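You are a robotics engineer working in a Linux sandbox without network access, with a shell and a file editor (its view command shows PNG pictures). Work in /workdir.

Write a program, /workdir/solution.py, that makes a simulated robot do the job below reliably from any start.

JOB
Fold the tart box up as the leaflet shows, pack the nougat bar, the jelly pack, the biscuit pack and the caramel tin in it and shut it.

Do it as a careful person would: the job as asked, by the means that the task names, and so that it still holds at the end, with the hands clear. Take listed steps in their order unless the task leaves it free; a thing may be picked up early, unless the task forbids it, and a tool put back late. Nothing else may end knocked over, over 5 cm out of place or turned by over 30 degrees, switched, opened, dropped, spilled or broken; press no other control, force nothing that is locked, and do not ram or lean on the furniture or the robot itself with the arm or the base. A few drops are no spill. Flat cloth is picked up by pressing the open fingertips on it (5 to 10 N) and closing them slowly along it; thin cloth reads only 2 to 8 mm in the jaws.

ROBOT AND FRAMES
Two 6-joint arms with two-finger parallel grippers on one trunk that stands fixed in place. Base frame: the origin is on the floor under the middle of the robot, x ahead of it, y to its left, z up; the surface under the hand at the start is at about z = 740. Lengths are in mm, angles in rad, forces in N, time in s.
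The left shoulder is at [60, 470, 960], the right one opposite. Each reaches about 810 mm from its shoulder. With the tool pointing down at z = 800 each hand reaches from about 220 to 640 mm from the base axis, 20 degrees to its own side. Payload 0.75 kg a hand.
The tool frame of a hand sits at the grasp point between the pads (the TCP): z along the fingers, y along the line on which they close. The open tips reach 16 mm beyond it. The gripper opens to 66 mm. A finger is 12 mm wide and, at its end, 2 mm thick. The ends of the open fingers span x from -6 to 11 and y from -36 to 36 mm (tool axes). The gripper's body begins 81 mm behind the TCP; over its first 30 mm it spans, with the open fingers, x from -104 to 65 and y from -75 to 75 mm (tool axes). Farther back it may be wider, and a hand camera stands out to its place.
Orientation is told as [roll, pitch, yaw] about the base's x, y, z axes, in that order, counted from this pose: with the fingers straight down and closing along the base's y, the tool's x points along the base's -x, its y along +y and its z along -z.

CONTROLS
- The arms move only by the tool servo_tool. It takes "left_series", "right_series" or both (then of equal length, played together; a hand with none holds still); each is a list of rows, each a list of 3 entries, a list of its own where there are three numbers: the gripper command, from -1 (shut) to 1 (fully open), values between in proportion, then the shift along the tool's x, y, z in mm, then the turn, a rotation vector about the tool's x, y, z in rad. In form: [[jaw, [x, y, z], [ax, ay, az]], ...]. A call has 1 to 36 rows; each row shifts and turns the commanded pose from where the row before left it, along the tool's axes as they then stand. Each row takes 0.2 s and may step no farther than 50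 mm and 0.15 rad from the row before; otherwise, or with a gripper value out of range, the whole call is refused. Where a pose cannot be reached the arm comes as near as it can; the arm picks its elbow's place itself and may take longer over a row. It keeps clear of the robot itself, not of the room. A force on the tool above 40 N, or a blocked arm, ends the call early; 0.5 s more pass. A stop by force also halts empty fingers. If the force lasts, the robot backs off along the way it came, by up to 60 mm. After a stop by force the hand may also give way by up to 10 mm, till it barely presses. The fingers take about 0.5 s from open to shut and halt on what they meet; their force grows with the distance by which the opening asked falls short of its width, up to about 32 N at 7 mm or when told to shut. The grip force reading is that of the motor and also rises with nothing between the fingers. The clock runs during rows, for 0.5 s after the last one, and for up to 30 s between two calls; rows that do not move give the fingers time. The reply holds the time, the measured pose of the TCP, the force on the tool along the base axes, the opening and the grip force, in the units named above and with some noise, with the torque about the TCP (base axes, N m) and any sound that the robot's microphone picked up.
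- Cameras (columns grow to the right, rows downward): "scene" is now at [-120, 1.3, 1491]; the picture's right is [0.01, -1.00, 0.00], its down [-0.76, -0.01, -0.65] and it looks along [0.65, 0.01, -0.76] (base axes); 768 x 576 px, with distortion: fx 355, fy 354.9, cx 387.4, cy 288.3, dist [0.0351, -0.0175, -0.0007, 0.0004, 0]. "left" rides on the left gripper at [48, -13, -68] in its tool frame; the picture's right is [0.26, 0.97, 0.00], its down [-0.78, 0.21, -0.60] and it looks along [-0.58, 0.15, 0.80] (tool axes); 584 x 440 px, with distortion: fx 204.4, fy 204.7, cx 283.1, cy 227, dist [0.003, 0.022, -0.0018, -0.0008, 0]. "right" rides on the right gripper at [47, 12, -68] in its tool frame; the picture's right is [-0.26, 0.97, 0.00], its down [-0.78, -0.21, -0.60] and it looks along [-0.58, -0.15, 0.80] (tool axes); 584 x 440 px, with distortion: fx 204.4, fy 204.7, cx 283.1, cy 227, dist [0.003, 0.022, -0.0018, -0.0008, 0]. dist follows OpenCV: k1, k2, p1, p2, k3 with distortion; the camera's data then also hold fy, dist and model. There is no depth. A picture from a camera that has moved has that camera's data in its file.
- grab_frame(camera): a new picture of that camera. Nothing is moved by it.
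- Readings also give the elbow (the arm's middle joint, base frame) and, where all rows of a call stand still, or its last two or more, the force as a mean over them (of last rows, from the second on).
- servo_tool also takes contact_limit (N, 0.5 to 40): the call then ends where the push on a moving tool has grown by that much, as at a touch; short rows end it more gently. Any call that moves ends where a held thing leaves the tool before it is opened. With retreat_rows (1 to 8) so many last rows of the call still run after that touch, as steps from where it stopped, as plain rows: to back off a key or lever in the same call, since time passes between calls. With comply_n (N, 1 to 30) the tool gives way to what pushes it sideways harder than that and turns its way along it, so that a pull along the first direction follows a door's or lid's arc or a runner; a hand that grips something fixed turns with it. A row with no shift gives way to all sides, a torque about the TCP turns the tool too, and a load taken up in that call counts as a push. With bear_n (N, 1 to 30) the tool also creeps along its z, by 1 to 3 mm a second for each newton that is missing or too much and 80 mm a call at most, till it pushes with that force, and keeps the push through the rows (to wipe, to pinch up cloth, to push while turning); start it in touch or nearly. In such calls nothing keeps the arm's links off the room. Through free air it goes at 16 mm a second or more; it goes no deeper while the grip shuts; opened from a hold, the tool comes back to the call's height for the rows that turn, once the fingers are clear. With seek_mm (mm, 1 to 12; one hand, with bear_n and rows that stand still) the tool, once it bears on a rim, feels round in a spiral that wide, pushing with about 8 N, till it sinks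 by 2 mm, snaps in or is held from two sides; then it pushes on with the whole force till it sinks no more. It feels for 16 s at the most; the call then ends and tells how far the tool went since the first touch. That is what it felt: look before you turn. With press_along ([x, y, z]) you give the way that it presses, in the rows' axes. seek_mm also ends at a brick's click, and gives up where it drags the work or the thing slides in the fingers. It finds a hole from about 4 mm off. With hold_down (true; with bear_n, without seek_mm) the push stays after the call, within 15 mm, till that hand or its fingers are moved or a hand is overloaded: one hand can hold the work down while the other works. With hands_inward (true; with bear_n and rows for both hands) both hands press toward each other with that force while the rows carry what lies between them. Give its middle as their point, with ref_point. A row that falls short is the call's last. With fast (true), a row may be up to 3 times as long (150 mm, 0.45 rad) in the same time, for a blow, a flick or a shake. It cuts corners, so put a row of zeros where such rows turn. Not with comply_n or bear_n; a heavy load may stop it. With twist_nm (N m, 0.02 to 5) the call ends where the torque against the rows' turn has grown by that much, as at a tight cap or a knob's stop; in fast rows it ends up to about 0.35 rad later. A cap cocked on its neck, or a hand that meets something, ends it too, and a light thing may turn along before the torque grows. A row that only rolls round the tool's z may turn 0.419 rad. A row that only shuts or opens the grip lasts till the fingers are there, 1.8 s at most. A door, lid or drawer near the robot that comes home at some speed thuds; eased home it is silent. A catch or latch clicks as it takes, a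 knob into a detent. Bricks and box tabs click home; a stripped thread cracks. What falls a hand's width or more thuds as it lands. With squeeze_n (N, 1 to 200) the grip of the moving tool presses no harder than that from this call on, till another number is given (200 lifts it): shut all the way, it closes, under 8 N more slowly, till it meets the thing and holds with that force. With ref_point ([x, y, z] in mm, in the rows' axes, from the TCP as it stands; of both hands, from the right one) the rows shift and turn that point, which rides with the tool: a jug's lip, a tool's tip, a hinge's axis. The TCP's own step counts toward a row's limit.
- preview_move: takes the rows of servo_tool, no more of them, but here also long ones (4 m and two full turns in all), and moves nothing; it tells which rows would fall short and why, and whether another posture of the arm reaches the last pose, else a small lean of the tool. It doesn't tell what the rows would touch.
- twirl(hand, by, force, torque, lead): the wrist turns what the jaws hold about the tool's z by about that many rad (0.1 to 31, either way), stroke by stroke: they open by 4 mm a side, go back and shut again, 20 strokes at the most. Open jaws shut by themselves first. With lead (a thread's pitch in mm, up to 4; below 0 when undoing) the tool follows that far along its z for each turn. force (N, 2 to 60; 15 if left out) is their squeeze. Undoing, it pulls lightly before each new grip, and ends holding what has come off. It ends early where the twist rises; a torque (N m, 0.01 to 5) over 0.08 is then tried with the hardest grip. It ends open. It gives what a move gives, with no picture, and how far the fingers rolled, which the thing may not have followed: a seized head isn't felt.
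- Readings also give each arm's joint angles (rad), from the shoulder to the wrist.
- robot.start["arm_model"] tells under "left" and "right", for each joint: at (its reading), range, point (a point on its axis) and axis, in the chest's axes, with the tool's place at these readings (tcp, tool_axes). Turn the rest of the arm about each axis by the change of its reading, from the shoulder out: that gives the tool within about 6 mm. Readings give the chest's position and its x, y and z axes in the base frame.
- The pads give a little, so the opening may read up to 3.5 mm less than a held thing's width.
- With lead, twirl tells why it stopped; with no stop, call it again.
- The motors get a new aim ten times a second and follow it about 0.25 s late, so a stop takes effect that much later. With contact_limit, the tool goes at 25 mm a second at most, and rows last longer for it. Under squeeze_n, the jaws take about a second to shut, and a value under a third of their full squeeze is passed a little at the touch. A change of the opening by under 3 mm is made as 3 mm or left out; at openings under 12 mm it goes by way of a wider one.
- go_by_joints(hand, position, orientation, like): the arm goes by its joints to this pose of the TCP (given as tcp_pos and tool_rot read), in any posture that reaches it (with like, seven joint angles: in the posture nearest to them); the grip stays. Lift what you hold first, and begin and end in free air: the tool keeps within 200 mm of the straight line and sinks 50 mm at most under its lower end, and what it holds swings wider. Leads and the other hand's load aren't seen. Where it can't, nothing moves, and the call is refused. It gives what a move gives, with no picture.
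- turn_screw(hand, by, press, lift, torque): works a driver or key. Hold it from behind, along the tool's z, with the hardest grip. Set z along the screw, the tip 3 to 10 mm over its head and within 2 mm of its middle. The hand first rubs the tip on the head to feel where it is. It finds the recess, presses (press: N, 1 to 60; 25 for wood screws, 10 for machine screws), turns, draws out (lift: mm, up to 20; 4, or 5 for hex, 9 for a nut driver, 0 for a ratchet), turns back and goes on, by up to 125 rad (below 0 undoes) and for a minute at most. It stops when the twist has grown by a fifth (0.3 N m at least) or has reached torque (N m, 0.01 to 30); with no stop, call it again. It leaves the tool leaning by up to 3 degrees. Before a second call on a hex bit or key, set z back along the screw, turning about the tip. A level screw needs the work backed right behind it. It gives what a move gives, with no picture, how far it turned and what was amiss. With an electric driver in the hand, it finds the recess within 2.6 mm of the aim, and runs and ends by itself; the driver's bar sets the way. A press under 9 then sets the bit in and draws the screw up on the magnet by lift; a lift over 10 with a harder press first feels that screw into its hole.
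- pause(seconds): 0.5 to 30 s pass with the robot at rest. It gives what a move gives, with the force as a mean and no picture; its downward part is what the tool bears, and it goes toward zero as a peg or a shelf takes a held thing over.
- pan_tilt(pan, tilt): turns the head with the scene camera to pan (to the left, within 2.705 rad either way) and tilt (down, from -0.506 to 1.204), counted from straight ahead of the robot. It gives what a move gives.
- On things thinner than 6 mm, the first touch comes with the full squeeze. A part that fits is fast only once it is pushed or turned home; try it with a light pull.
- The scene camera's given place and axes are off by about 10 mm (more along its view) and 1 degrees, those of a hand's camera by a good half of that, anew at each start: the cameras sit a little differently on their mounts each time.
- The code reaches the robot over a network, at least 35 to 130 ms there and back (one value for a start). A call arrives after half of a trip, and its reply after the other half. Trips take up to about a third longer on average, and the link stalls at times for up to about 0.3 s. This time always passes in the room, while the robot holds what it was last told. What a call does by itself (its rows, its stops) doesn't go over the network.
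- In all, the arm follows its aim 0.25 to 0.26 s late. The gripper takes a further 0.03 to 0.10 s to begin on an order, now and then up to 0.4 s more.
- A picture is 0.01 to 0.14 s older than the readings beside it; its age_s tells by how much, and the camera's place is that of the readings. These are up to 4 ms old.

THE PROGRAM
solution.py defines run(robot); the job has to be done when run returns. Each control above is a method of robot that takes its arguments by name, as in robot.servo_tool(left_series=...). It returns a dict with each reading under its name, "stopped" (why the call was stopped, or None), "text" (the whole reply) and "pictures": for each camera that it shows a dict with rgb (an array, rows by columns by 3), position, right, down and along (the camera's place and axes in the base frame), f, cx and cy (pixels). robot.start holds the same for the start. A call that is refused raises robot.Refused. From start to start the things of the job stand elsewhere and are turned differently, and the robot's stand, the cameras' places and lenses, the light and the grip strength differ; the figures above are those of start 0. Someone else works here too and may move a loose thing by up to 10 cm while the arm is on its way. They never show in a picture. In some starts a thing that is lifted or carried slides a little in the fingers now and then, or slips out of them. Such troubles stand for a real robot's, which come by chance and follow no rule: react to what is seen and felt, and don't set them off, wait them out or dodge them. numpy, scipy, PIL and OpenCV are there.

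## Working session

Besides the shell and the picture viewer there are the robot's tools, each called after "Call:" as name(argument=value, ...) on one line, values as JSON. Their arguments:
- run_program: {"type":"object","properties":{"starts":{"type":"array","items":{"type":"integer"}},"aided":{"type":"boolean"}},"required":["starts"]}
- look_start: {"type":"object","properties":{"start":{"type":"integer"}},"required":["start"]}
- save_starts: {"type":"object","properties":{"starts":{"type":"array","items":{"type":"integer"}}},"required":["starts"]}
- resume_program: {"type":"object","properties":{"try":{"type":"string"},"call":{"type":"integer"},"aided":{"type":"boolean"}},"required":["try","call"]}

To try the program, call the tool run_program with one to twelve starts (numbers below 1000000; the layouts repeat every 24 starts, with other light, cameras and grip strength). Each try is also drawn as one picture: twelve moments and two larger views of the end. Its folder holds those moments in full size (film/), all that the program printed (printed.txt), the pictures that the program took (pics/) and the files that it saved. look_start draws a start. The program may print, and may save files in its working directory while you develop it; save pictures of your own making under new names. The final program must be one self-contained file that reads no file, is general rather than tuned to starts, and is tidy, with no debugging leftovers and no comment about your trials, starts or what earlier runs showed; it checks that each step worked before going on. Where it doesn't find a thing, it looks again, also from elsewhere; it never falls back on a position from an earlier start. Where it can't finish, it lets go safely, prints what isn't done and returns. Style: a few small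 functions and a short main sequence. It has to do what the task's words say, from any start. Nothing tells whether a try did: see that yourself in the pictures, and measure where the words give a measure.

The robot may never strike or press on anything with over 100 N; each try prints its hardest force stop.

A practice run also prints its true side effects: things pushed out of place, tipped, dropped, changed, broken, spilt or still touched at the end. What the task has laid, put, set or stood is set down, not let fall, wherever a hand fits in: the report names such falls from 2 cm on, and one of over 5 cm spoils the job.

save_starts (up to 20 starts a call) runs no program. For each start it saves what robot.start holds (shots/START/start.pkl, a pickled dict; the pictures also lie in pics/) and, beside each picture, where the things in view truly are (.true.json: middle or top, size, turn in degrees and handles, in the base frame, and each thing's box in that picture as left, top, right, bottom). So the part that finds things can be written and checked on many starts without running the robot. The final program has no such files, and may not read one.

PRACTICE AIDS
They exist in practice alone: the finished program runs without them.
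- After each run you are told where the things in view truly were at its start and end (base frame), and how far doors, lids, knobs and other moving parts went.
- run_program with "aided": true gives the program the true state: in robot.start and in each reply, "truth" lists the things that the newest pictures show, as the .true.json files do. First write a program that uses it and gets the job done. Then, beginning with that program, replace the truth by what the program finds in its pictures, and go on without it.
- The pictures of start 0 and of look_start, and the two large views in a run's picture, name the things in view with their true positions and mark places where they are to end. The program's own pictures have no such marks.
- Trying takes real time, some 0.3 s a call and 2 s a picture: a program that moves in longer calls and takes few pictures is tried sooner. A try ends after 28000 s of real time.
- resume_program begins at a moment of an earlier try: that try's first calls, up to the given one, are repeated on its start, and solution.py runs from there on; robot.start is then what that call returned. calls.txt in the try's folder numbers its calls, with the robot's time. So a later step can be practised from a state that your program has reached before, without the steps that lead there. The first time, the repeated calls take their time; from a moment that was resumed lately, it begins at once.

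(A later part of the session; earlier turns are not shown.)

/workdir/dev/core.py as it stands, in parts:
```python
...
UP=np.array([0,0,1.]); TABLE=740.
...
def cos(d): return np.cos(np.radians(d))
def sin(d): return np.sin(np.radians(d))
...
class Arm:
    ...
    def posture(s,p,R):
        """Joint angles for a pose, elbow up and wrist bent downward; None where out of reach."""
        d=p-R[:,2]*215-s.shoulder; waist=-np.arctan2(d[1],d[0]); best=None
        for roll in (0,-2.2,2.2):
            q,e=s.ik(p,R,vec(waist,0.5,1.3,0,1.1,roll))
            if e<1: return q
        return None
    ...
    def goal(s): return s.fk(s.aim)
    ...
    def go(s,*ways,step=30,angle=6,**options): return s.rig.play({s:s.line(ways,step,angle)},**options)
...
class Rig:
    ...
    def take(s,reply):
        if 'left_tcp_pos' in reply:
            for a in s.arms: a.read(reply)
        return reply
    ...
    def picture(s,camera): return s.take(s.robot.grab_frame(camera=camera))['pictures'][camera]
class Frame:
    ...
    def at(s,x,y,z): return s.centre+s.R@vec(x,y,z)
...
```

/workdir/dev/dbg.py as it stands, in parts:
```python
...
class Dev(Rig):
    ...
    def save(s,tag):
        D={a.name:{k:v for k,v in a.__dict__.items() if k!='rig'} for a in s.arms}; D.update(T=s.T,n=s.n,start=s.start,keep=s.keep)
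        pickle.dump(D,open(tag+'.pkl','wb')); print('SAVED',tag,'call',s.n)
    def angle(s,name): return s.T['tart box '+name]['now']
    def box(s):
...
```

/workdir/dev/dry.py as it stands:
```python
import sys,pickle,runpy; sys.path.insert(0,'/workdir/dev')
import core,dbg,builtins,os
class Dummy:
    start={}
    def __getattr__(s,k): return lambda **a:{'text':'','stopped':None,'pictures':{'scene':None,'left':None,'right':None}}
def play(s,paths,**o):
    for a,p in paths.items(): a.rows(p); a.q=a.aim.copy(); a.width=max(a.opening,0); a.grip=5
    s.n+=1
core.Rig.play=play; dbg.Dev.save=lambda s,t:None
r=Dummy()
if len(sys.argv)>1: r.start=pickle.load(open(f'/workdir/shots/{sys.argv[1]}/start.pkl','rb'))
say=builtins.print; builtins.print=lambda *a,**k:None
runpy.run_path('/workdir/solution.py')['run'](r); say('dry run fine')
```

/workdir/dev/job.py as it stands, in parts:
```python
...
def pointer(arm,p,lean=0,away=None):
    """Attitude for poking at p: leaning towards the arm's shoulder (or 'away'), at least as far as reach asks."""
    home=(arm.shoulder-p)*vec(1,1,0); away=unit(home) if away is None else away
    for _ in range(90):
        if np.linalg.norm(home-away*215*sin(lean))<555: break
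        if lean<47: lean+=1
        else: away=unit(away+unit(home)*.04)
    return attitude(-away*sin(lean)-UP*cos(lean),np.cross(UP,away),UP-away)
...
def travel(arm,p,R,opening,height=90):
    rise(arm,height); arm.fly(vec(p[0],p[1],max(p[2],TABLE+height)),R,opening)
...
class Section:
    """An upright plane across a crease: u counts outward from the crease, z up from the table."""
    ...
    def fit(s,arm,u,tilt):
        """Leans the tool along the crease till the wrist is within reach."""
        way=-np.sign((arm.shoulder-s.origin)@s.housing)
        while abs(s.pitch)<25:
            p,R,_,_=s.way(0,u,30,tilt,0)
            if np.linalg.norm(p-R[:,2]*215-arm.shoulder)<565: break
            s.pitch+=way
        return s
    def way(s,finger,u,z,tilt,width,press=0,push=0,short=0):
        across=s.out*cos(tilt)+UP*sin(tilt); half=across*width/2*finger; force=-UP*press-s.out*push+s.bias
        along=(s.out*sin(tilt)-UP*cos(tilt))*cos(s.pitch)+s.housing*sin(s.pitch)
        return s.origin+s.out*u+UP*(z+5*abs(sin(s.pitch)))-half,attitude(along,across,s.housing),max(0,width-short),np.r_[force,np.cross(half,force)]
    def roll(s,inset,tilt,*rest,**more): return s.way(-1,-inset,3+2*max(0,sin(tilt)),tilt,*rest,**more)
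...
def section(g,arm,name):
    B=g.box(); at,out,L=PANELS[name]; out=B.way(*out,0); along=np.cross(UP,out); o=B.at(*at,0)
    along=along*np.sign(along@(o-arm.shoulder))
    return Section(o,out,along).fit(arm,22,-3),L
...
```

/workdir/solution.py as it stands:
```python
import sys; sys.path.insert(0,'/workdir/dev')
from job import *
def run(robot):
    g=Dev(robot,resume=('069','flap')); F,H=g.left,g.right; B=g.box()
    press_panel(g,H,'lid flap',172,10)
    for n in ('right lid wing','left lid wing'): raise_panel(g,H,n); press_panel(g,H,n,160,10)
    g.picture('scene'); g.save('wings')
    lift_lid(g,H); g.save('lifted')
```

Call:
resume_program(try="069_start21", call=199, aided=true)

```text
start 21: the program crashed; ended at 579 s after 53 calls; force stops 0; side effects: tart box is still touched; tart box lid is still touched; picture: runs/070_start21/film.png
truly, at the start (base frame, mm): tart box middle [459.0, 6.0, 741.0], turned -170.0 degrees; nougat bar middle [436.0, 375.0, 749.0], turned -77.0 degrees; tart box inside top [459.0, 4.0, 743.0], turned -170.0 degrees; jelly pack middle [598.0, 345.0, 749.0], turned -168.0 degrees; biscuit pack middle [491.0, -494.0, 749.0], turned -168.0 degrees; caramel tin middle [323.0, -387.0, 749.0], turned 152.0 degrees; tart box right back ear middle [368.0, -128.0, 741.0], turned to 0.0 degrees (shut 90.0, open 0.0); tart box right front ear middle [328.0, 102.0, 741.0], turned to -0.0 degrees (shut 90.0, open 0.0); tart box right side middle [348.0, -13.0, 741.0], turned to 0.0 degrees (shut 90.0, open 0.0); tart box wall top middle [434.0, 150.0, 741.0], turned to -0.0 degrees (shut 90.0, open 0.0); tart box inner wall middle [429.0, 178.0, 741.0], turned to 0.0 degrees (shut 90.0, open 0.0);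 tart box front wall middle [439.0, 121.0, 741.0], turned to -0.0 degrees (shut 90.0, open 0.0); tart box right lid wing middle [398.0, -241.0, 741.0], turned to 0.0 degrees (shut 90.0, open 0.0); tart box back wall middle [479.0, -110.0, 741.0], turned to -0.0 degrees (shut 90.0, open 0.0); tart box lid middle [498.0, -220.0, 741.0], turned to 0.0 degrees (shut 90.0, open 0.0); tart box left front ear middle [549.0, 141.0, 741.0], turned to -0.0 degrees (shut 90.0, open 0.0)
truly, at the end (base frame, mm): tart box middle [434.0, 67.0, 741.0], turned -178.0 degrees; nougat bar middle [436.0, 375.0, 749.0], turned -77.0 degrees; tart box inside top [434.0, 65.0, 743.0], turned -178.0 degrees; jelly pack middle [598.0, 345.0, 749.0], turned -168.0 degrees; biscuit pack middle [491.0, -494.0, 749.0], turned -168.0 degrees; caramel tin middle [323.0, -387.0, 749.0], turned 152.0 degrees; tart box left lid wing middle [542.0, -162.0, 748.0], turned to 19.0 degrees (shut 90.0, open 0.0); tart box back wall middle [438.0, -50.0, 741.0], turned to -0.0 degrees (shut 90.0, open 0.0); tart box left back ear middle [494.0, -21.0, 767.0], turned to 86.9 degrees (shut 90.0, open 0.0); tart box right back ear middle [379.0, -26.0, 767.0], turned to 83.6 degrees (shut 90.0, open 0.0); tart box lid middle [441.0, -162.0, 741.0], turned to -0.0 degrees (shut 90.0, open 0.0); tart box left side middle [520.0, 70.0, 767.0], turned to 90.9 degrees (shut 90.0, open 0.0); tart box right side middle [347.0, 64.0, 767.0], turned to 89.9 degrees (shut 90.0, open 0.0); tart box lid flap middle [443.0, -244.0, 762.0], turned to 103.3 degrees (shut 90.0, open 0.0); tart box inner wall middle [431.0, 152.0, 768.0], turned to 90.5 degrees (shut 90.0, open 0.0); tart box front wall middle [431.0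, 159.0, 767.0], turned to 89.4 degrees (shut 90.0, open 0.0)
truly, parts that move: tart box right back ear turns from 90 (shut) to 0 (open) degrees: 0 at the start, 0 to 83.7 on the way, 83.6 at the end; tart box right front ear turns from 90 (shut) to 0 (open) degrees: -0 at the start, -0 to 89.6 on the way, 89.6 at the end; tart box right side turns from 90 (shut) to 0 (open) degrees: 0 at the start, 0 to 90 on the way, 89.9 at the end; tart box wall top turns from 90 (shut) to 0 (open) degrees: -0 at the start, -0 to 88.8 on the way, 88.7 at the end; tart box inner wall turns from 90 (shut) to 0 (open) degrees: 0 at the start, 0 to 90.5 on the way, 90.5 at the end; tart box front wall turns from 90 (shut) to 0 (open) degrees: -0 at the start, -0 to 89.4 on the way, 89.4 at the end; tart box right lid wing turns from 90 (shut) to 0 (open) degrees: 0 at the start, 0 to 166 on the way, 99.3 at the end; tart box back wall turns from 90 (shut) to 0 (open) degrees: -0 at the start, -0 to 0.1 on the way, -0 at the end
[209] lid flap [156.3, 172.0] box 433,67,741 -175 t0 fw=89 iw=90 lbe=87 lfe~90 ls=91 lf=103 rbe=84 rfe~90 rs=90 wt=89
[217] p0 0 w55 g0 d12 | 1:5 w52 g9 d10 b0 | 9:14 w51 g16 d10 b0 | 20:27 w50 g13 d11 b-0 | 36:46 w47 g7 d10 b-0 -> 18
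[222] p0 18 w56 g0 d14 | 20:47 w46 g6 d10 b0 | 45:79 w40 g6 d11 b-0 -> 39
[228] p0 39 w48 g0 d17 | 20:85 w29 g1 d15 b0 | 45:138 w2 g33 d10 b-0 | shut:132 w2 g33 d8 -> 73
box 433,68,741 -175 t0 fw=89 iw=90 lbe=87 lfe~90 ls=91 lf=103 rbe=84 rfe~90 rlw=73 rs=90 wt~89
[238] right lid wing [141.5, 163.8] box 433,68,741 -175 t0 fw=89 iw=90 lbe=87 lfe~90 ls=91 lf~103 rbe=84 rfe~90 rlw=99 rs=90 wt=89
[245] p21.0 0 w62 g8 d20 | 1:6 w61 g8 d20 b-0 | 9:17 w57 g11 d17 b-0 | 20:8 w47 g0 d15 b0 -> 7
  !! 252 ["right hand out of reach, approached as far as the arm can: row 7 (row 7: the arm can't take that pose from this posture; short by 5.0 mm and 0.07 rad)"]
Traceback (most recent call last):
  File "solution.py", line 6, in run
    for n in ('right lid wing','left lid wing'): raise_panel(g,H,n); press_panel(g,H,n,160,10)
                                                 ~~~~~~~~~~~^^^^^^^
  File "/workdir/dev/job.py", line 188, in raise_panel
    stroke(g,arm,S,L,a,(FAR if far else FIRST) if a<8 else LATER,[name],a>27)
    ~~~~~~^^^^^^^^^^^^^^^^^^^^^^^^^^^^^^^^^^^^^^^^^^^^^^^^^^^^^^^^^^^^^^^^^^^
  File "/workdir/dev/job.py", line 67, in stroke
    arm.go(S.roll(inset,t,w,5),*[S.roll(inset+3*k,t*(1-k),w+(66-w)*k,5) for k in np.linspace(0,1,n+1)[1:]],(S.roll(inset+3,0,66)[0]+UP*10,None,None,UP*0),squeeze_n=200)
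    ~~~~~~^^^^^^^^^^^^^^^^^^^^^^^^^^^^^^^^^^^^^^^^^^^^^^^^^^^^^^^^^^^^^^^^^^^^^^^^^^^^^^^^^^^^^^^^^^^^^^^^^^^^^^^^^^^^^^^^^^^^^^^^^^^^^^^^^^^^^^^^^^^^^^^^^^^^^^^^^^^^^^
  File "/workdir/dev/core.py", line 102, in go
    def go(s,*ways,step=30,angle=6,**options): return s.rig.play({s:s.line(ways,step,angle)},**options)
                                                      ~~~~~~~~~~^^^^^^^^^^^^^^^^^^^^^^^^^^^^^^^^^^^^^^^
  File "/workdir/dev/core.py", line 120, in play
    if 'left the tool' not in reply['text']: raise Failed(reply['stopped'] or 'a pose was out of reach')
                                             ^^^^^^^^^^^^^^^^^^^^^^^^^^^^^^^^^^^^^^^^^^^^^^^^^^^^^^^^^^^
core.Failed: a pose was out of reach
```

```bash
cd /workdir; cat > /tmp/a.py <<'E'
import sys; sys.path.insert(0,'/workdir/dev')
from job import *
class R: start={}
g=Dev(R(),resume=('069','flap')); H=g.right
print(H.shoulder,H.points,H.limits,g.box().centre,g.box().yaw)
S,L=section(g,H,'left lid wing'); print(S.origin,S.out,S.housing,S.pitch)
for pitch in (0,5,10,21):
  S.pitch=pitch
  for t in (-3,20,36,45):
    p,R_,_,_=S.roll(20,t,66 if t<0 else 45); q=H.posture(p,R_); print(pitch,t,np.linalg.norm(p-R_[:,2]*215-H.shoulder).round(),None if q is None else np.round(q*100))
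E
python3 /tmp/a.py
```

```text
[  60.  -470.3  959.9] [[  60.  -470.3  911.8]
 [  60.  -470.3  959.9]
 [ 148.3 -358.1 1230.4]
 [ 271.5 -201.6 1248. ]
 [ 333.2 -123.3 1256.8]
 [ 332.3 -124.1 1152. ]] [[-3.1  3.1]
 [-1.8  1.2]
 [ 0.   3.1]
 [-3.1  3.1]
 [-1.8  2.2]
 [-3.1  3.1]] [433.  67. 740.] -175.0
[ 536.  -169.9  740. ] [1.  0.1 0. ] [-0.1  1.   0. ] 20.0
0 -3 585.0 [  55.  112.   71.    5.  135. -115.]
0 20 500.0 [ 63.  79. 139. -26.  67. -86.]
0 36 454.0 [ 70.  72. 164. -95.  42. -16.]
0 45 433.0 [  73.   72.  174. -152.   44.   43.]
5 -3 576.0 [  52.  107.   81.   13.  127. -120.]
5 20 491.0 [ 60.  76. 144. -14.  58. -98.]
5 36 444.0 [ 66.  69. 169. -97.  29. -16.]
5 45 422.0 [  70.   69.  179. -175.   35.   62.]
10 -3 569.0 [  49.  104.   89.   22.  120. -127.]
10 20 483.0 [  57.   75.  149.    2.   51. -115.]
10 36 435.0 [ 62.  68. 173. -99.  17. -17.]
10 45 414.0 [  66.   68.  183. -209.   27.   93.]
21 -3 554.0 [  42.   99.  102.   44.  108. -144.]
21 20 469.0 [  49.   73.  156.   53.   43. -169.]
21 36 423.0 [  54.   67.  179. -116.   -9.   -6.]
21 45 402.0 [  56.   67.  189.   -2.  -28. -123.]
```

```bash
cd /workdir; sed -i 's/arm.shoulder)<565: break/arm.shoulder)<588: break/' dev/job.py; python3 dev/dry.py
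```

```text
dry run fine
```

Call:
resume_program(try="069_start21", call=199, aided=true)

```text
start 21: the program ran to its end; ended at 636 s after 79 calls; force stops 0; side effects: tart box is still touched; picture: runs/071_start21/film.png
truly, at the start (base frame, mm): tart box middle [459.0, 6.0, 741.0], turned -170.0 degrees; nougat bar middle [436.0, 375.0, 749.0], turned -77.0 degrees; tart box inside top [459.0, 4.0, 743.0], turned -170.0 degrees; jelly pack middle [598.0, 345.0, 749.0], turned -168.0 degrees; biscuit pack middle [491.0, -494.0, 749.0], turned -168.0 degrees; caramel tin middle [323.0, -387.0, 749.0], turned 152.0 degrees; tart box right back ear middle [368.0, -128.0, 741.0], turned to 0.0 degrees (shut 90.0, open 0.0); tart box right front ear middle [328.0, 102.0, 741.0], turned to -0.0 degrees (shut 90.0, open 0.0); tart box right side middle [348.0, -13.0, 741.0], turned to 0.0 degrees (shut 90.0, open 0.0); tart box wall top middle [434.0, 150.0, 741.0], turned to -0.0 degrees (shut 90.0, open 0.0); tart box inner wall middle [429.0, 178.0, 741.0], turned to 0.0 degrees (shut 90.0, open 0.0); tart box front wall middle [439.0, 121.0, 741.0], turned to -0.0 degrees (shut 90.0, open 0.0); tart box right lid wing middle [398.0, -241.0, 741.0], turned to 0.0 degrees (shut 90.0, open 0.0); tart box back wall middle [479.0, -110.0, 741.0], turned to -0.0 degrees (shut 90.0, open 0.0); tart box lid middle [498.0, -220.0, 741.0], turned to 0.0 degrees (shut 90.0, open 0.0); tart box left front ear middle [549.0, 141.0, 741.0], turned to -0.0 degrees (shut 90.0, open 0.0)
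truly, at the end (base frame, mm): tart box middle [434.0, 68.0, 741.0], turned -176.0 degrees; nougat bar middle [436.0, 375.0, 749.0], turned -77.0 degrees; tart box inside top [434.0, 66.0, 743.0], turned -176.0 degrees; jelly pack middle [598.0, 345.0, 749.0], turned -168.0 degrees; biscuit pack middle [491.0, -494.0, 749.0], turned -168.0 degrees; caramel tin middle [323.0, -387.0, 749.0], turned 152.0 degrees; tart box back wall middle [442.0, -49.0, 744.0], turned to 4.6 degrees (shut 90.0, open 0.0); tart box left back ear middle [498.0, -18.0, 767.0], turned to 86.9 degrees (shut 90.0, open 0.0); tart box right back ear middle [382.0, -27.0, 767.0], turned to 83.7 degrees (shut 90.0, open 0.0); tart box left side middle [520.0, 74.0, 767.0], turned to 90.9 degrees (shut 90.0, open 0.0); tart box right side middle [348.0, 62.0, 767.0], turned to 89.8 degrees (shut 90.0, open 0.0); tart box inner wall middle [429.0, 152.0, 768.0], turned to 90.5 degrees (shut 90.0, open 0.0); tart box lid flap middle [455.0, -241.0, 771.0], turned to 103.4 degrees (shut 90.0, open 0.0); tart box front wall middle [428.0, 160.0, 767.0], turned to 89.4 degrees (shut 90.0, open 0.0); tart box wall top middle [428.0, 156.0, 793.0], turned to 88.7 degrees (shut 90.0, open 0.0); tart box lid middle [449.0, -161.0, 748.0], turned to -2.8 degrees (shut 90.0, open 0.0)
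truly, parts that move: tart box right back ear turns from 90 (shut) to 0 (open) degrees: 0 at the start, 0 to 83.7 on the way, 83.7 at the end; tart box right front ear turns from 90 (shut) to 0 (open) degrees: -0 at the start, -0 to -0 on the way, -0 at the end; tart box right side turns from 90 (shut) to 0 (open) degrees: 0 at the start, 0 to 89.9 on the way, 89.8 at the end; tart box wall top turns from 90 (shut) to 0 (open) degrees: -0 at the start, -0 to 88.7 on the way, 88.7 at the end; tart box inner wall turns from 90 (shut) to 0 (open) degrees: 0 at the start, 0 to 90.5 on the way, 90.5 at the end; tart box front wall turns from 90 (shut) to 0 (open) degrees: -0 at the start, -0 to 89.4 on the way, 89.4 at the end; tart box right lid wing turns from 90 (shut) to 0 (open) degrees: 0 at the start, 0 to 165.3 on the way, 98.8 at the end; tart box back wall turns from 90 (shut) to 0 (open) degrees: -0 at the start, -0 to 24.8 on the way, 4.6 at the end
[209] lid flap [155.5, 172.0] box 433,67,741 -175 t0 fw=89 iw=90 lbe=87 lfe~90 ls=91 lf=103 rbe=84 rfe~90 rs=90 wt=89
[217] p0 0 w55 g0 d11 | 1:4 w52 g9 d10 b0 | 9:14 w51 g15 d10 b0 | 20:27 w50 g13 d11 b-0 | 36:45 w46 g8 d8 b-0 -> 18
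[222] p0 18 w55 g0 d15 | 20:49 w48 g6 d14 b0 | 45:83 w41 g4 d14 b-0 -> 41
[228] p0 41 w52 g0 d18 | 20:82 w32 g1 d15 b-0 | 45:137 w7 g4 d11 b0 | shut:134 w2 g33 d7 -> 72
box 433,68,741 -175 t0 fw=89 iw=90 lbe=87 lfe~90 ls=91 lf=103 rbe=84 rfe~90 rlw=72 rs=90 wt~89
[238] right lid wing [143.4, 163.1] box 433,68,741 -175 t0 fw=89 iw=90 lbe=87 lfe~90 ls=91 lf~103 rbe=84 rfe~90 rlw=99 rs=90 wt=89
[245] p4.0 0 w60 g6 d18 | 1:6 w60 g9 d18 b0 | 9:17 w59 g16 d18 b0 | 20:8 w46 g0 d13 b0 -> 8
[250] p2.0 8 w56 g4 d16 | 20:38 w51 g6 d13 b-0 | 45:64 w44 g4 d14 b1 -> 31
[256] p0 31 w51 g2 d20 | 20:84 w32 g0 d17 b0 | 45:140 w8 g5 d15 b-0 | shut:134 w2 g31 d6 -> 73
box 434,68,741 -176 t0 fw=89 iw=90 lbe=87 lfe~90 llw=73 ls=91 lf=103 rbe=84 rfe~90 rlw~99 rs=90 wt~89
[266] left lid wing [137.0, 172.0] box 434,68,741 -176 t0 fw=89 iw=90 lbe=87 lfe~90 llw=103 ls=91 lf~103 rbe=84 rfe~90 rlw~99 rs=90 wt=89
SAVED wings call 267
11.666666666666666 box 434,68,741 -176 t0 bw=6 fw~89 iw=90 lbe=87 lfe~90 llw=103 ls=91 l=6 lf=99 rbe=84 rfe~90 rlw=99 rs=90 wt~89 1.8
23.333333333333332 box 434,68,741 -176 t0 bw=14 fw~89 iw=90 lbe=87 lfe~90 llw=103 ls=91 l=12 lf=94 rbe=84 rfe~90 rlw=99 rs=90 wt~89 1.8
35.0 box 434,68,741 -176 t0 bw=25 fw~89 iw=90 lbe=87 lfe~90 llw=103 ls=91 l=14 lf=90 rbe=84 rfe~90 rlw=99 rs=90 wt~89 1.8
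box 434,68,741 -176 t0 bw=5 fw=89 iw=90 lbe=87 lfe~90 llw~103 ls=91 l=-3 lf=103 rbe=84 rfe~90 rlw~99 rs=90 wt=89
SAVED lifted call 278
```

```bash
cd /workdir; cat >> dev/job.py <<'E'
def lidsec(g): B=g.box(); return Section(B.at(0,91.6,0),B.way(0,1,0),B.way(1,0,0)*np.sign(B.way(1,0,0)[0]))
def lidstate(g,tag): g.picture('scene'); print(f'[{g.n}]',tag,' '.join(f"{g.angle(k):.1f}"+'~'*('tart box '+k not in g.fresh) for k in ('back wall','lid','lid flap','left lid wing','right lid wing')),g.T['tart box']['centre'],g.T['tart box']['tilt'])
def lift2(g,arm,top,rel,dwell=4):
    S=lidsec(g); f=100; a0=(51*g.angle('back wall')+173*(g.angle('back wall')+g.angle('lid')))/224
    def grip(a,w,fl,r=24):
        u,z=223.2*cos(a)+r*cos(a+fl),1.5+223.2*sin(a)+r*sin(a+fl); return S.way(0,u,z,a+fl-90,w)
    p,R,_,_=grip(a0,30,f); travel(arm,grip(a0,30,f,70)[0],R,30); arm.go(grip(a0,30,f,70),(p,),grip(a0,0,f),(None,),(None,))
    arm.go(*[grip(b,0,f-b*.7) for b in np.linspace(a0,top,8)[1:]],step=12); lidstate(g,'top')
    g.take(g.robot.pause(seconds=dwell))
    arm.go(*[grip(b,0,f-b*.7*(b-rel)/(top-rel)) for b in np.linspace(top,rel,5)[1:]],step=12); lidstate(g,'release')
    arm.go(grip(rel,50,f),(None,),(None,)); lidstate(g,'open'); arm.go(grip(rel,50,f,80)); lidstate(g,'off'); g.take(g.robot.pause(seconds=10)); lidstate(g,'later')
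E
cat > solution.py <<'E'
import sys; sys.path.insert(0,'/workdir/dev')
from job import *
def run(robot):
    g=Dev(robot,resume=('071','wings')); F,H=g.left,g.right; B=g.box()
    lift2(g,H,25,8); lift2(g,H,50,10)
E
python3 dev/dry.py
```

```text
dry run fine
```

Call:
resume_program(try="071_start21", call=267, aided=true)

```text
start 21: the program ran to its end; ended at 678 s after 26 calls; force stops 0; side effects: tart box is still touched; picture: runs/072_start21/film.png
truly, at the start (base frame, mm): tart box middle [459.0, 6.0, 741.0], turned -170.0 degrees; nougat bar middle [436.0, 375.0, 749.0], turned -77.0 degrees; tart box inside top [459.0, 4.0, 743.0], turned -170.0 degrees; jelly pack middle [598.0, 345.0, 749.0], turned -168.0 degrees; biscuit pack middle [491.0, -494.0, 749.0], turned -168.0 degrees; caramel tin middle [323.0, -387.0, 749.0], turned 152.0 degrees; tart box right back ear middle [368.0, -128.0, 741.0], turned to 0.0 degrees (shut 90.0, open 0.0); tart box right front ear middle [328.0, 102.0, 741.0], turned to -0.0 degrees (shut 90.0, open 0.0); tart box right side middle [348.0, -13.0, 741.0], turned to 0.0 degrees (shut 90.0, open 0.0); tart box wall top middle [434.0, 150.0, 741.0], turned to -0.0 degrees (shut 90.0, open 0.0); tart box inner wall middle [429.0, 178.0, 741.0], turned to 0.0 degrees (shut 90.0, open 0.0); tart box front wall middle [439.0, 121.0, 741.0], turned to -0.0 degrees (shut 90.0, open 0.0); tart box right lid wing middle [398.0, -241.0, 741.0], turned to 0.0 degrees (shut 90.0, open 0.0); tart box back wall middle [479.0, -110.0, 741.0], turned to -0.0 degrees (shut 90.0, open 0.0); tart box lid middle [498.0, -220.0, 741.0], turned to 0.0 degrees (shut 90.0, open 0.0); tart box left front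 ear middle [549.0, 141.0, 741.0], turned to -0.0 degrees (shut 90.0, open 0.0)
truly, at the end (base frame, mm): tart box middle [434.0, 68.0, 741.0], turned -176.0 degrees; nougat bar middle [436.0, 375.0, 749.0], turned -77.0 degrees; tart box inside top [434.0, 66.0, 743.0], turned -176.0 degrees; jelly pack middle [598.0, 345.0, 749.0], turned -168.0 degrees; biscuit pack middle [491.0, -494.0, 749.0], turned -168.0 degrees; caramel tin middle [323.0, -387.0, 749.0], turned 152.0 degrees; tart box back wall middle [442.0, -49.0, 746.0], turned to 11.2 degrees (shut 90.0, open 0.0); tart box left back ear middle [498.0, -18.0, 767.0], turned to 87.1 degrees (shut 90.0, open 0.0); tart box right back ear middle [382.0, -27.0, 767.0], turned to 83.7 degrees (shut 90.0, open 0.0); tart box lid flap middle [454.0, -236.0, 799.0], turned to 101.3 degrees (shut 90.0, open 0.0); tart box left side middle [520.0, 74.0, 767.0], turned to 90.8 degrees (shut 90.0, open 0.0); tart box right side middle [348.0, 62.0, 767.0], turned to 89.4 degrees (shut 90.0, open 0.0); tart box lid middle [449.0, -159.0, 765.0], turned to -2.0 degrees (shut 90.0, open 0.0); tart box left lid wing middle [526.0, -154.0, 785.0], turned to 103.2 degrees (shut 90.0, open 0.0); tart box right lid wing middle [370.0, -164.0, 785.0], turned to 98.8 degrees (shut 90.0, open 0.0); tart box inner wall middle [429.0, 152.0, 768.0], turned to 90.5 degrees (shut 90.0, open 0.0)
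truly, parts that move: tart box right back ear turns from 90 (shut) to 0 (open) degrees: 0 at the start, 0 to 85.5 on the way, 83.7 at the end; tart box right front ear turns from 90 (shut) to 0 (open) degrees: -0 at the start, -0 to -0 on the way, -0 at the end; tart box right side turns from 90 (shut) to 0 (open) degrees: 0 at the start, 0 to 89.9 on the way, 89.4 at the end; tart box wall top turns from 90 (shut) to 0 (open) degrees: -0 at the start, -0 to 88.7 on the way, 88.7 at the end; tart box inner wall turns from 90 (shut) to 0 (open) degrees: 0 at the start, 0 to 90.5 on the way, 90.5 at the end; tart box front wall turns from 90 (shut) to 0 (open) degrees: -0 at the start, -0 to 89.4 on the way, 89.4 at the end; tart box right lid wing turns from 90 (shut) to 0 (open) degrees: 0 at the start, 0 to 165.3 on the way, 98.8 at the end; tart box back wall turns from 90 (shut) to 0 (open) degrees: -0 at the start, -0 to 39.5 on the way, 11.2 at the end
  !! 267 ['taken']
[271] top 14.9 12.9 80.5 103.3 98.8 [434.0, 68.0, 741.0] 0
[274] release 4.1 4.8 99.4 103.3 98.8 [434.0, 68.0, 741.0] 0
[276] open 0.0 -0.0 99.4 103.2 98.8 [434.0, 68.0, 741.0] 0
[278] off 0.0 -0.0 99.4 103.2 98.8 [434.0, 68.0, 741.0] 0
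[280] later 0.0 -0.0 99.4 103.2 98.8 [434.0, 68.0, 741.0] 0
[284] top 39.4 13.3 62.9 103.2 98.8 [434.0, 68.0, 741.0] 0
[287] release 11.2 -2.0 101.3 103.2 98.8 [434.0, 68.0, 741.0] 0
[289] open 11.2 -2.0 101.3 103.2 98.8 [434.0, 68.0, 741.0] 0
[291] off 11.2 -2.0 101.3 103.2 98.8 [434.0, 68.0, 741.0] 0
[293] later 11.2 -2.0 101.3 103.2 98.8 [434.0, 68.0, 741.0] 0
```

```bash
cd /workdir; cat >> dev/job.py <<'E'
def grip_front(g,arm):
    B=g.box(); S=Section(B.at(0,-88,0),B.way(0,-1,0),B.way(1,0,0)*np.sign(B.way(1,0,0)[0]))
    p,R,_,_=S.way(0,0,25,0,36); travel(arm,p,R,36,100); arm.go((p,),S.way(0,0,25,0,0),(None,),(None,),(None,None,None,-UP*6))
def shut(g,F,H):
    B=g.box(); out=B.way(0,1,0)
    def spot(u,z,f=0): p=B.at(0,91.6+u,z); return p,pointer(H,p,40,out),0,-UP*f
    def wall(a): return spot(205*cos(a)+3*sin(a),1.5+205*sin(a))
    def lid(a,f=0,r=150): return spot(r*cos(90+a)+5*sin(90+a),52.4+r*sin(90+a)-5*cos(90+a),f)
    travel(H,*spot(250,14)[:3],110); H.go(spot(250,14),spot(205,14))
    for part in ((10,20,30),(40,50,60),(70,80,88)): H.go(*[wall(a) for a in part]); lidstate(g,f'wall {part[-1]}')
    for part in ((8,16,24),(32,40)): H.go(*[lid(a) for a in part]); lidstate(g,f'lid {part[-1]}')
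    p=F.goal[0]; F.go((None,None,36,UP*0),(None,),(p+UP*45,),(p+UP*45-out*90,),(p+UP*120-out*130,)); lidstate(g,'F away')
    for part in ((48,56),(64,70),(76,82),(88,91)): H.go(*[lid(a) for a in part],step=15); lidstate(g,f'lid {part[-1]}')
    H.go(lid(91,5),(None,)); g.take(g.robot.pause(seconds=10)); lidstate(g,'pressed')
    for a in (88,84,78,60): H.go(lid(a),step=10); lidstate(g,f'back {a}')
E
cat > solution.py <<'E'
import sys; sys.path.insert(0,'/workdir/dev')
from job import *
def run(robot):
    g=Dev(robot,resume=('071','wings')); F,H=g.left,g.right; B=g.box()
    grip_front(g,F); lift2(g,H,50,13); shut(g,F,H)
E
sed -i "s/; g.take(g.robot.pause(seconds=10)); lidstate(g,'later')//" dev/job.py
python3 dev/dry.py
```

```text
dry run fine
```

Call:
resume_program(try="071_start21", call=267, aided=true)

```text
start 21: the program ran to its end; ended at 689 s after 47 calls; force stops 0; side effects: tart box lid is still touched; picture: runs/073_start21/film.png
truly, at the start (base frame, mm): tart box middle [459.0, 6.0, 741.0], turned -170.0 degrees; nougat bar middle [436.0, 375.0, 749.0], turned -77.0 degrees; tart box inside top [459.0, 4.0, 743.0], turned -170.0 degrees; jelly pack middle [598.0, 345.0, 749.0], turned -168.0 degrees; biscuit pack middle [491.0, -494.0, 749.0], turned -168.0 degrees; caramel tin middle [323.0, -387.0, 749.0], turned 152.0 degrees; tart box right back ear middle [368.0, -128.0, 741.0], turned to 0.0 degrees (shut 90.0, open 0.0); tart box right front ear middle [328.0, 102.0, 741.0], turned to -0.0 degrees (shut 90.0, open 0.0); tart box right side middle [348.0, -13.0, 741.0], turned to 0.0 degrees (shut 90.0, open 0.0); tart box wall top middle [434.0, 150.0, 741.0], turned to -0.0 degrees (shut 90.0, open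 0.0); tart box inner wall middle [429.0, 178.0, 741.0], turned to 0.0 degrees (shut 90.0, open 0.0); tart box front wall middle [439.0, 121.0, 741.0], turned to -0.0 degrees (shut 90.0, open 0.0); tart box right lid wing middle [398.0, -241.0, 741.0], turned to 0.0 degrees (shut 90.0, open 0.0); tart box back wall middle [479.0, -110.0, 741.0], turned to -0.0 degrees (shut 90.0, open 0.0); tart box lid middle [498.0, -220.0, 741.0], turned to 0.0 degrees (shut 90.0, open 0.0); tart box left front ear middle [549.0, 141.0, 741.0], turned to -0.0 degrees (shut 90.0, open 0.0)
truly, at the end (base frame, mm): tart box middle [435.0, 106.0, 742.0], turned -177.0 degrees; nougat bar middle [436.0, 375.0, 749.0], turned -77.0 degrees; jelly pack middle [598.0, 345.0, 749.0], turned -168.0 degrees; biscuit pack middle [491.0, -494.0, 749.0], turned -168.0 degrees; caramel tin middle [323.0, -387.0, 749.0], turned 152.0 degrees; tart box lid middle [436.0, 77.0, 844.0], turned to 60.6 degrees (shut 90.0, open 0.0); tart box lid flap middle [432.0, 166.0, 899.0], turned to 29.5 degrees (shut 90.0, open 0.0); tart box right lid wing middle [357.0, 87.0, 831.0], turned to 98.7 degrees (shut 90.0, open 0.0); tart box left lid wing middle [513.0, 95.0, 831.0], turned to 103.0 degrees (shut 90.0, open 0.0); tart box wall top middle [431.0, 195.0, 793.0], turned to 88.0 degrees (shut 90.0, open 0.0); tart box right side middle [348.0, 102.0, 767.0], turned to 89.3 degrees (shut 90.0, open 0.0); tart box back wall middle [440.0, 11.0, 767.0], turned to 82.2 degrees (shut 90.0, open 0.0); tart box inner wall middle [431.0, 191.0, 768.0], turned to 91.2 degrees (shut 90.0, open 0.0); tart box left side middle [521.0, 110.0, 767.0], turned to 90.8 degrees (shut 90.0, open 0.0); tart box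 right back ear middle [381.0, 15.0, 767.0], turned to 89.0 degrees (shut 90.0, open 0.0); tart box front wall middle [431.0, 198.0, 767.0], turned to 89.4 degrees (shut 90.0, open 0.0)
truly, parts that move: tart box right back ear turns from 90 (shut) to 0 (open) degrees: 0 at the start, 0 to 90 on the way, 89 at the end; tart box right front ear turns from 90 (shut) to 0 (open) degrees: -0 at the start, -0 to -0 on the way, -0 at the end; tart box right side turns from 90 (shut) to 0 (open) degrees: 0 at the start, 0 to 89.9 on the way, 89.3 at the end; tart box wall top turns from 90 (shut) to 0 (open) degrees: -0 at the start, -0 to 89.2 on the way, 88 at the end; tart box inner wall turns from 90 (shut) to 0 (open) degrees: 0 at the start, 0 to 91.5 on the way, 91.2 at the end; tart box front wall turns from 90 (shut) to 0 (open) degrees: -0 at the start, -0 to 90.4 on the way, 89.4 at the end; tart box right lid wing turns from 90 (shut) to 0 (open) degrees: 0 at the start, 0 to 98.8 on the way, 98.7 at the end; tart box back wall turns from 90 (shut) to 0 (open) degrees: -0 at the start, -0 to 90.5 on the way, 82.2 at the end
  !! 267 ['taken']
[274] top -0.0~ 14.5 62.6 103.2 98.8 [434.0, 68.0, 743.0] 1
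[277] release -0.0~ -0.5 100.6 103.2 98.8 [434.0, 69.0, 741.0] 0
[279] open -0.0~ -0.6 100.6 103.2 98.8 [434.0, 69.0, 741.0] 0
[281] off -0.0~ -0.6 100.6 103.2 98.8 [434.0, 69.0, 741.0] 0
[285] wall 30 -0.0~ 7.1 100.6 103.2 98.8 [435.0, 70.0, 742.0] 0
[287] wall 60 -0.0~ 11.0 100.6 103.2 98.8 [435.0, 70.0, 743.0] 1
[289] wall 88 80.2 11.0 100.6 103.2 98.8 [435.0, 70.0, 742.0] 1
[291] lid 24 90.5 22.6 100.6 103.1 98.8 [435.0, 70.0, 742.0] 1
[293] lid 40 90.5 37.9 100.6 103.1 98.8 [435.0, 70.0, 742.0] 1
[295] F away 90.5 30.6 84.3 103.1 98.8 [433.0, 95.0, 742.0] 0
[297] lid 56 90.5 45.9 84.3 103.1 98.8 [433.0, 99.0, 741.0] 0
[299] lid 70 90.5 63.8 84.3 103.1 98.8 [433.0, 99.0, 741.0] 0
[301] lid 82 90.5 75.3 84.3 103.1 98.8 [434.0, 103.0, 741.0] 0
[303] lid 91 90.5 75.4 84.0 103.0 98.8 [439.0, 112.0, 741.0] 0
[306] pressed 89.3 89.6 2.7 103.0 98.7 [435.0, 106.0, 741.0] 0
[308] back 88 88.6 88.7 27.3 103.0 98.7 [435.0, 106.0, 741.0] 0
[310] back 84 87.7 85.0 29.3 103.0 98.7 [435.0, 106.0, 741.0] 0
[312] back 78 86.2 79.2 29.4 103.0 98.7 [435.0, 106.0, 741.0] 0
[314] back 60 82.2 60.7 29.5 103.0 98.7 [435.0, 106.0, 742.0] 0
```

```bash
cd /workdir; cat >> dev/job.py <<'E'
def shut(g,F,H):
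    B=g.box(); out=B.way(0,1,0)
    def spot(u,z,f=0): p=B.at(0,91.6+u,z); return p,pointer(H,p,40,out),0,-UP*f
    def wall(a): return spot(205*cos(a)+3*sin(a),1.5+205*sin(a))
    def lid(a,f=0,r=150): return spot(r*cos(90+a)+5*sin(90+a),52.4+r*sin(90+a)-5*cos(90+a),f)
    travel(H,*spot(250,14)[:3],110); H.go(spot(250,14),spot(205,14))
    H.go(*[wall(a) for a in range(10,91,10)],lid(6),lid(14)); lidstate(g,'upright')
    p=F.goal[0]; F.go((None,None,36,UP*0),(None,),(p+UP*45,),(p+UP*45-out*60,))
    p=B.at(0,-98,36); R=pointer(F,p,30,-out); F.go((p+UP*30-out*30,R,0),(p-out*15,),(p,)); lidstate(g,'F away')
    for part in ((22,30,40),(48,56),(64,70),(76,82),(88,91)): H.go(*[lid(a) for a in part],step=15); lidstate(g,f'lid {part[-1]}')
    H.go(lid(91,5),(None,)); g.take(g.robot.pause(seconds=10)); lidstate(g,'pressed'); g.save('pressed')
    for a in (88,84,78,60): H.go(lid(a),step=10); lidstate(g,f'back {a}')
E
python3 dev/dry.py
```

```text
dry run fine
```

Call:
resume_program(try="071_start21", call=267, aided=true)

```text
start 21: the program ran to its end; ended at 692 s after 42 calls; force stops 0; side effects: none; picture: runs/074_start21/film.png
truly, at the start (base frame, mm): tart box middle [459.0, 6.0, 741.0], turned -170.0 degrees; nougat bar middle [436.0, 375.0, 749.0], turned -77.0 degrees; tart box inside top [459.0, 4.0, 743.0], turned -170.0 degrees; jelly pack middle [598.0, 345.0, 749.0], turned -168.0 degrees; biscuit pack middle [491.0, -494.0, 749.0], turned -168.0 degrees; caramel tin middle [323.0, -387.0, 749.0], turned 152.0 degrees; tart box right back ear middle [368.0, -128.0, 741.0], turned to 0.0 degrees (shut 90.0, open 0.0); tart box right front ear middle [328.0, 102.0, 741.0], turned to -0.0 degrees (shut 90.0, open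 0.0); tart box right side middle [348.0, -13.0, 741.0], turned to 0.0 degrees (shut 90.0, open 0.0); tart box wall top middle [434.0, 150.0, 741.0], turned to -0.0 degrees (shut 90.0, open 0.0); tart box inner wall middle [429.0, 178.0, 741.0], turned to 0.0 degrees (shut 90.0, open 0.0); tart box front wall middle [439.0, 121.0, 741.0], turned to -0.0 degrees (shut 90.0, open 0.0); tart box right lid wing middle [398.0, -241.0, 741.0], turned to 0.0 degrees (shut 90.0, open 0.0); tart box back wall middle [479.0, -110.0, 741.0], turned to -0.0 degrees (shut 90.0, open 0.0); tart box lid middle [498.0, -220.0, 741.0], turned to 0.0 degrees (shut 90.0, open 0.0); tart box left front ear middle [549.0, 141.0, 741.0], turned to -0.0 degrees (shut 90.0, open 0.0)
truly, at the end (base frame, mm): tart box middle [431.0, 250.0, 741.0], turned 176.0 degrees; nougat bar middle [437.0, 394.0, 749.0], turned -78.0 degrees; tart box inside top [431.0, 248.0, 743.0], turned 176.0 degrees; jelly pack middle [598.0, 345.0, 749.0], turned -168.0 degrees; biscuit pack middle [491.0, -494.0, 749.0], turned -168.0 degrees; caramel tin middle [323.0, -387.0, 749.0], turned 152.0 degrees; tart box back wall middle [423.0, 135.0, 753.0], turned to 25.9 degrees (shut 90.0, open 0.0); tart box left back ear middle [482.0, 156.0, 767.0], turned to 87.0 degrees (shut 90.0, open 0.0); tart box right back ear middle [367.0, 163.0, 767.0], turned to 83.7 degrees (shut 90.0, open 0.0); tart box lid middle [416.0, 34.0, 800.0], turned to -1.2 degrees (shut 90.0, open 0.0); tart box left lid wing middle [494.0, 34.0, 819.0], turned to 103.1 degrees (shut 90.0, open 0.0); tart box left side middle [517.0, 244.0, 767.0], turned to 90.9 degrees (shut 90.0, open 0.0); tart box right lid wing middle [338.0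, 44.0, 819.0], turned to 98.7 degrees (shut 90.0, open 0.0); tart box right side middle [344.0, 256.0, 767.0], turned to 89.3 degrees (shut 90.0, open 0.0); tart box lid flap middle [412.0, -32.0, 853.0], turned to 100.8 degrees (shut 90.0, open 0.0); tart box inner wall middle [437.0, 334.0, 768.0], turned to 91.1 degrees (shut 90.0, open 0.0)
truly, parts that move: tart box right back ear turns from 90 (shut) to 0 (open) degrees: 0 at the start, 0 to 85.4 on the way, 83.7 at the end; tart box right front ear turns from 90 (shut) to 0 (open) degrees: -0 at the start, -0 to -0 on the way, -0 at the end; tart box right side turns from 90 (shut) to 0 (open) degrees: 0 at the start, 0 to 89.9 on the way, 89.3 at the end; tart box wall top turns from 90 (shut) to 0 (open) degrees: -0 at the start, -0 to 89.2 on the way, 88.1 at the end; tart box inner wall turns from 90 (shut) to 0 (open) degrees: 0 at the start, 0 to 91.5 on the way, 91.1 at the end; tart box front wall turns from 90 (shut) to 0 (open) degrees: -0 at the start, -0 to 90.3 on the way, 89.4 at the end; tart box right lid wing turns from 90 (shut) to 0 (open) degrees: 0 at the start, 0 to 98.8 on the way, 98.7 at the end; tart box back wall turns from 90 (shut) to 0 (open) degrees: -0 at the start, -0 to 90.5 on the way, 25.9 at the end
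  !! 267 ['taken']
[274] top -0.0~ 14.5 62.6 103.2 98.8 [434.0, 68.0, 743.0] 1
[277] release -0.0~ -0.5 100.8 103.2 98.8 [434.0, 68.0, 741.0] 0
[279] open -0.0~ -0.6 100.8 103.2 98.8 [434.0, 68.0, 741.0] 0
[281] off -0.0~ -0.6 100.8 103.2 98.8 [434.0, 68.0, 741.0] 0
[285] upright 90.5 13.1 100.8 103.1 98.8 [435.0, 69.0, 742.0] 0
[288] F away 29.0 -0.9 100.8 103.1 98.7 [431.0, 250.0, 741.0] 0
[290] lid 40 29.0 -0.9 100.8 103.1 98.7 [431.0, 250.0, 741.0] 0
[292] lid 56 29.0 -0.9 100.8 103.1 98.7 [431.0, 250.0, 741.0] 0
[294] lid 70 29.0 -0.9 100.8 103.1 98.7 [431.0, 250.0, 741.0] 0
[296] lid 82 29.0 -0.9 100.8 103.1 98.7 [431.0, 250.0, 741.0] 0
[298] lid 91 28.6 -0.9 100.8 103.1 98.7 [431.0, 250.0, 741.0] 0
[301] pressed 25.8 -1.2 100.8 103.1 98.7 [431.0, 250.0, 743.0] 1
SAVED pressed call 301
[303] back 88 25.9 -1.2 100.8 103.1 98.7 [431.0, 250.0, 741.0] 0
[305] back 84 25.9 -1.2 100.8 103.1 98.7 [431.0, 250.0, 741.0] 0
[307] back 78 25.9 -1.2 100.8 103.1 98.7 [431.0, 250.0, 741.0] 0
[309] back 60 25.9 -1.2 100.8 103.1 98.7 [431.0, 250.0, 741.0] 0
```

```bash
cd /workdir; tail -32 runs/074_start21/calls.txt | cut -c1-220 | head -14; ls runs/074_start21/film runs/074_start21/pics | tr '\n' ' '; cat dev/mont.py
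```

```text
278 646.3 s servo_tool
279 646.6 s grab_frame
280 647.7 s servo_tool
281 647.8 s grab_frame
282 652.7 s servo_tool
283 654.6 s servo_tool
284 659.1 s servo_tool
285 659.3 s grab_frame
286 661.4 s servo_tool
287 665.9 s servo_tool
288 666.0 s grab_frame
289 667.9 s servo_tool
290 668.1 s grab_frame
291 669.5 s servo_tool
runs/074_start21/film: 00_616s.png 01_637s.png 02_645s.png 03_648s.png 04_666s.png 05_668s.png 06_671s.png 07_673s.png 08_686s.png 09_689s.png 10_690s.png 11_692s.png  runs/074_start21/pics: 321_scene.json 321_scene.png 328_scene.json 328_scene.png 331_scene.json 331_scene.png 333_scene.json 333_scene.png 335_scene.json 335_scene.png 339_scene.json 339_scene.png 342_scene.json 342_scene.png 344_scene.json 344_scene.png 346_scene.json 346_scene.png 348_scene.json 348_scene.png 350_scene.json 350_scene.png 352_scene.json 352_scene.png 355_scene.json 355_scene.png 357_scene.json 357_scene.png 359_scene.json 359_scene.png 361_scene.json 361_scene.png 363_scene.json 363_scene.png import cv2,numpy as np,sys,glob,os
# mont.py run cols scale [filter] [from] [to]
run,cols,sc=sys.argv[1],int(sys.argv[2]),float(sys.argv[3])
flt=sys.argv[4] if len(sys.argv)>4 else ''
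lo=int(sys.argv[5]) if len(sys.argv)>5 else 1; hi=int(sys.argv[6]) if len(sys.argv)>6 else 99999
d=sorted(glob.glob(f'runs/{run}*'))[-1]
fs=sorted([f for f in glob.glob(d+'/pics/*.png') if any(k in os.path.basename(f) for k in flt.split(',')) and lo<=int(os.path.basename(f).split('_')[0])<=hi],key=lambda f:int(os.path.basename(f).split('_')[0]))
ims=[]
for f in fs:
    im=cv2.imread(f)
    if 'scene' in f:
        x0,y0,w=[int(v) for v in os.environ.get('CROP','192,144,384').split(',')]
        im=cv2.resize(im[y0:y0+w*3//4,x0:x0+w],(584,440),interpolation=cv2.INTER_CUBIC)
    else: im=cv2.rotate(im,cv2.ROTATE_180)
    im=cv2.resize(im,None,fx=sc,fy=sc,interpolation=cv2.INTER_AREA if sc<1 else cv2.INTER_CUBIC)
    cv2.putText(im,os.path.basename(f)[:-4],(5,18),0,0.6,(0,0,255),2); ims.append(im)
while len(ims)%cols: ims.append(ims[0]*0)
cv2.imwrite('view/a.png',np.vstack([np.hstack(ims[i:i+cols]) for i in range(0,len(ims),cols)]))
print(len(fs))
```

```bash
cd /workdir; rm -f view/a.png; CROP=220,120,300 python3 dev/mont.py 074 2 1.0 scene 339 342
```

```text
2
```

View /workdir/view/a.png

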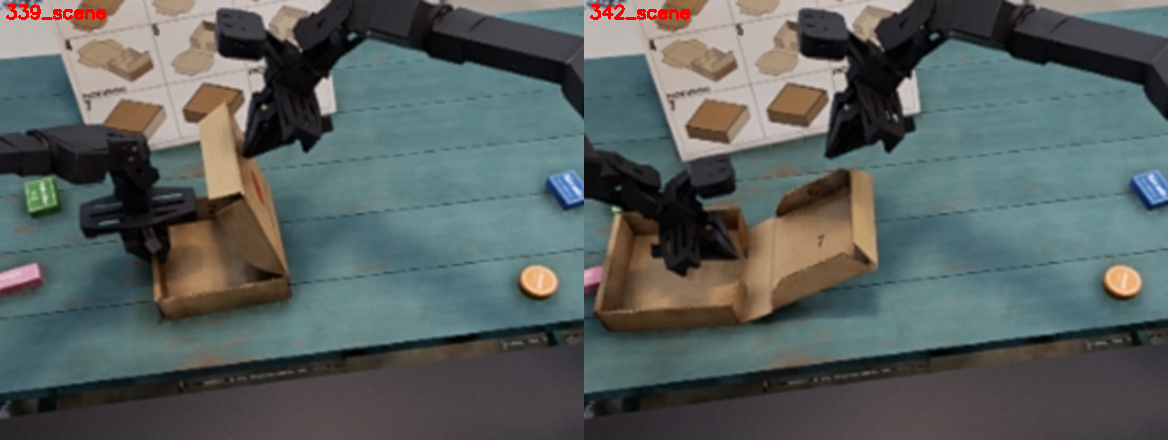

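```bash
cd /workdir; cat >> dev/job.py <<'E'
def grip_front(g,arm):
    B=g.box(); S=Section(B.at(0,-88.5,0),B.way(0,-1,0),B.way(1,0,0)*np.sign(B.way(1,0,0)[0]))
    p,R,_,_=S.way(0,0,54,-33,0); travel(arm,p,R,0,100); arm.go((p+UP*9,),(p+UP*3,),(p,),(None,None,None,-UP*25),step=22)
def shut(g,F,H):
    B=g.box(); out=B.way(0,1,0)
    def spot(u,z,f=0): p=B.at(0,91.6+u,z); return p,pointer(H,p,40,out),0,-UP*f
    def wall(a): return spot(205*cos(a)+3*sin(a),1.5+205*sin(a))
    def lid(a,f=0,r=150): return spot(r*cos(90+a)+5*sin(90+a),52.4+r*sin(90+a)-5*cos(90+a),f)
    travel(H,*spot(250,14)[:3],110); H.go(spot(250,14),spot(205,14))
    H.go(*[wall(a) for a in range(10,91,10)],lid(6),lid(14)); lidstate(g,'upright')
    for part in ((22,30,40),(48,56),(64,70),(76,82),(88,91)): H.go(*[lid(a) for a in part],step=15); lidstate(g,f'lid {part[-1]}')
    H.go(lid(91,5),(None,)); g.take(g.robot.pause(seconds=10)); lidstate(g,'pressed'); g.save('pressed')
    for a in (88,84,78,60): H.go(lid(a),step=10); lidstate(g,f'back {a}')
E
python3 dev/dry.py
```

```text
dry run fine
```

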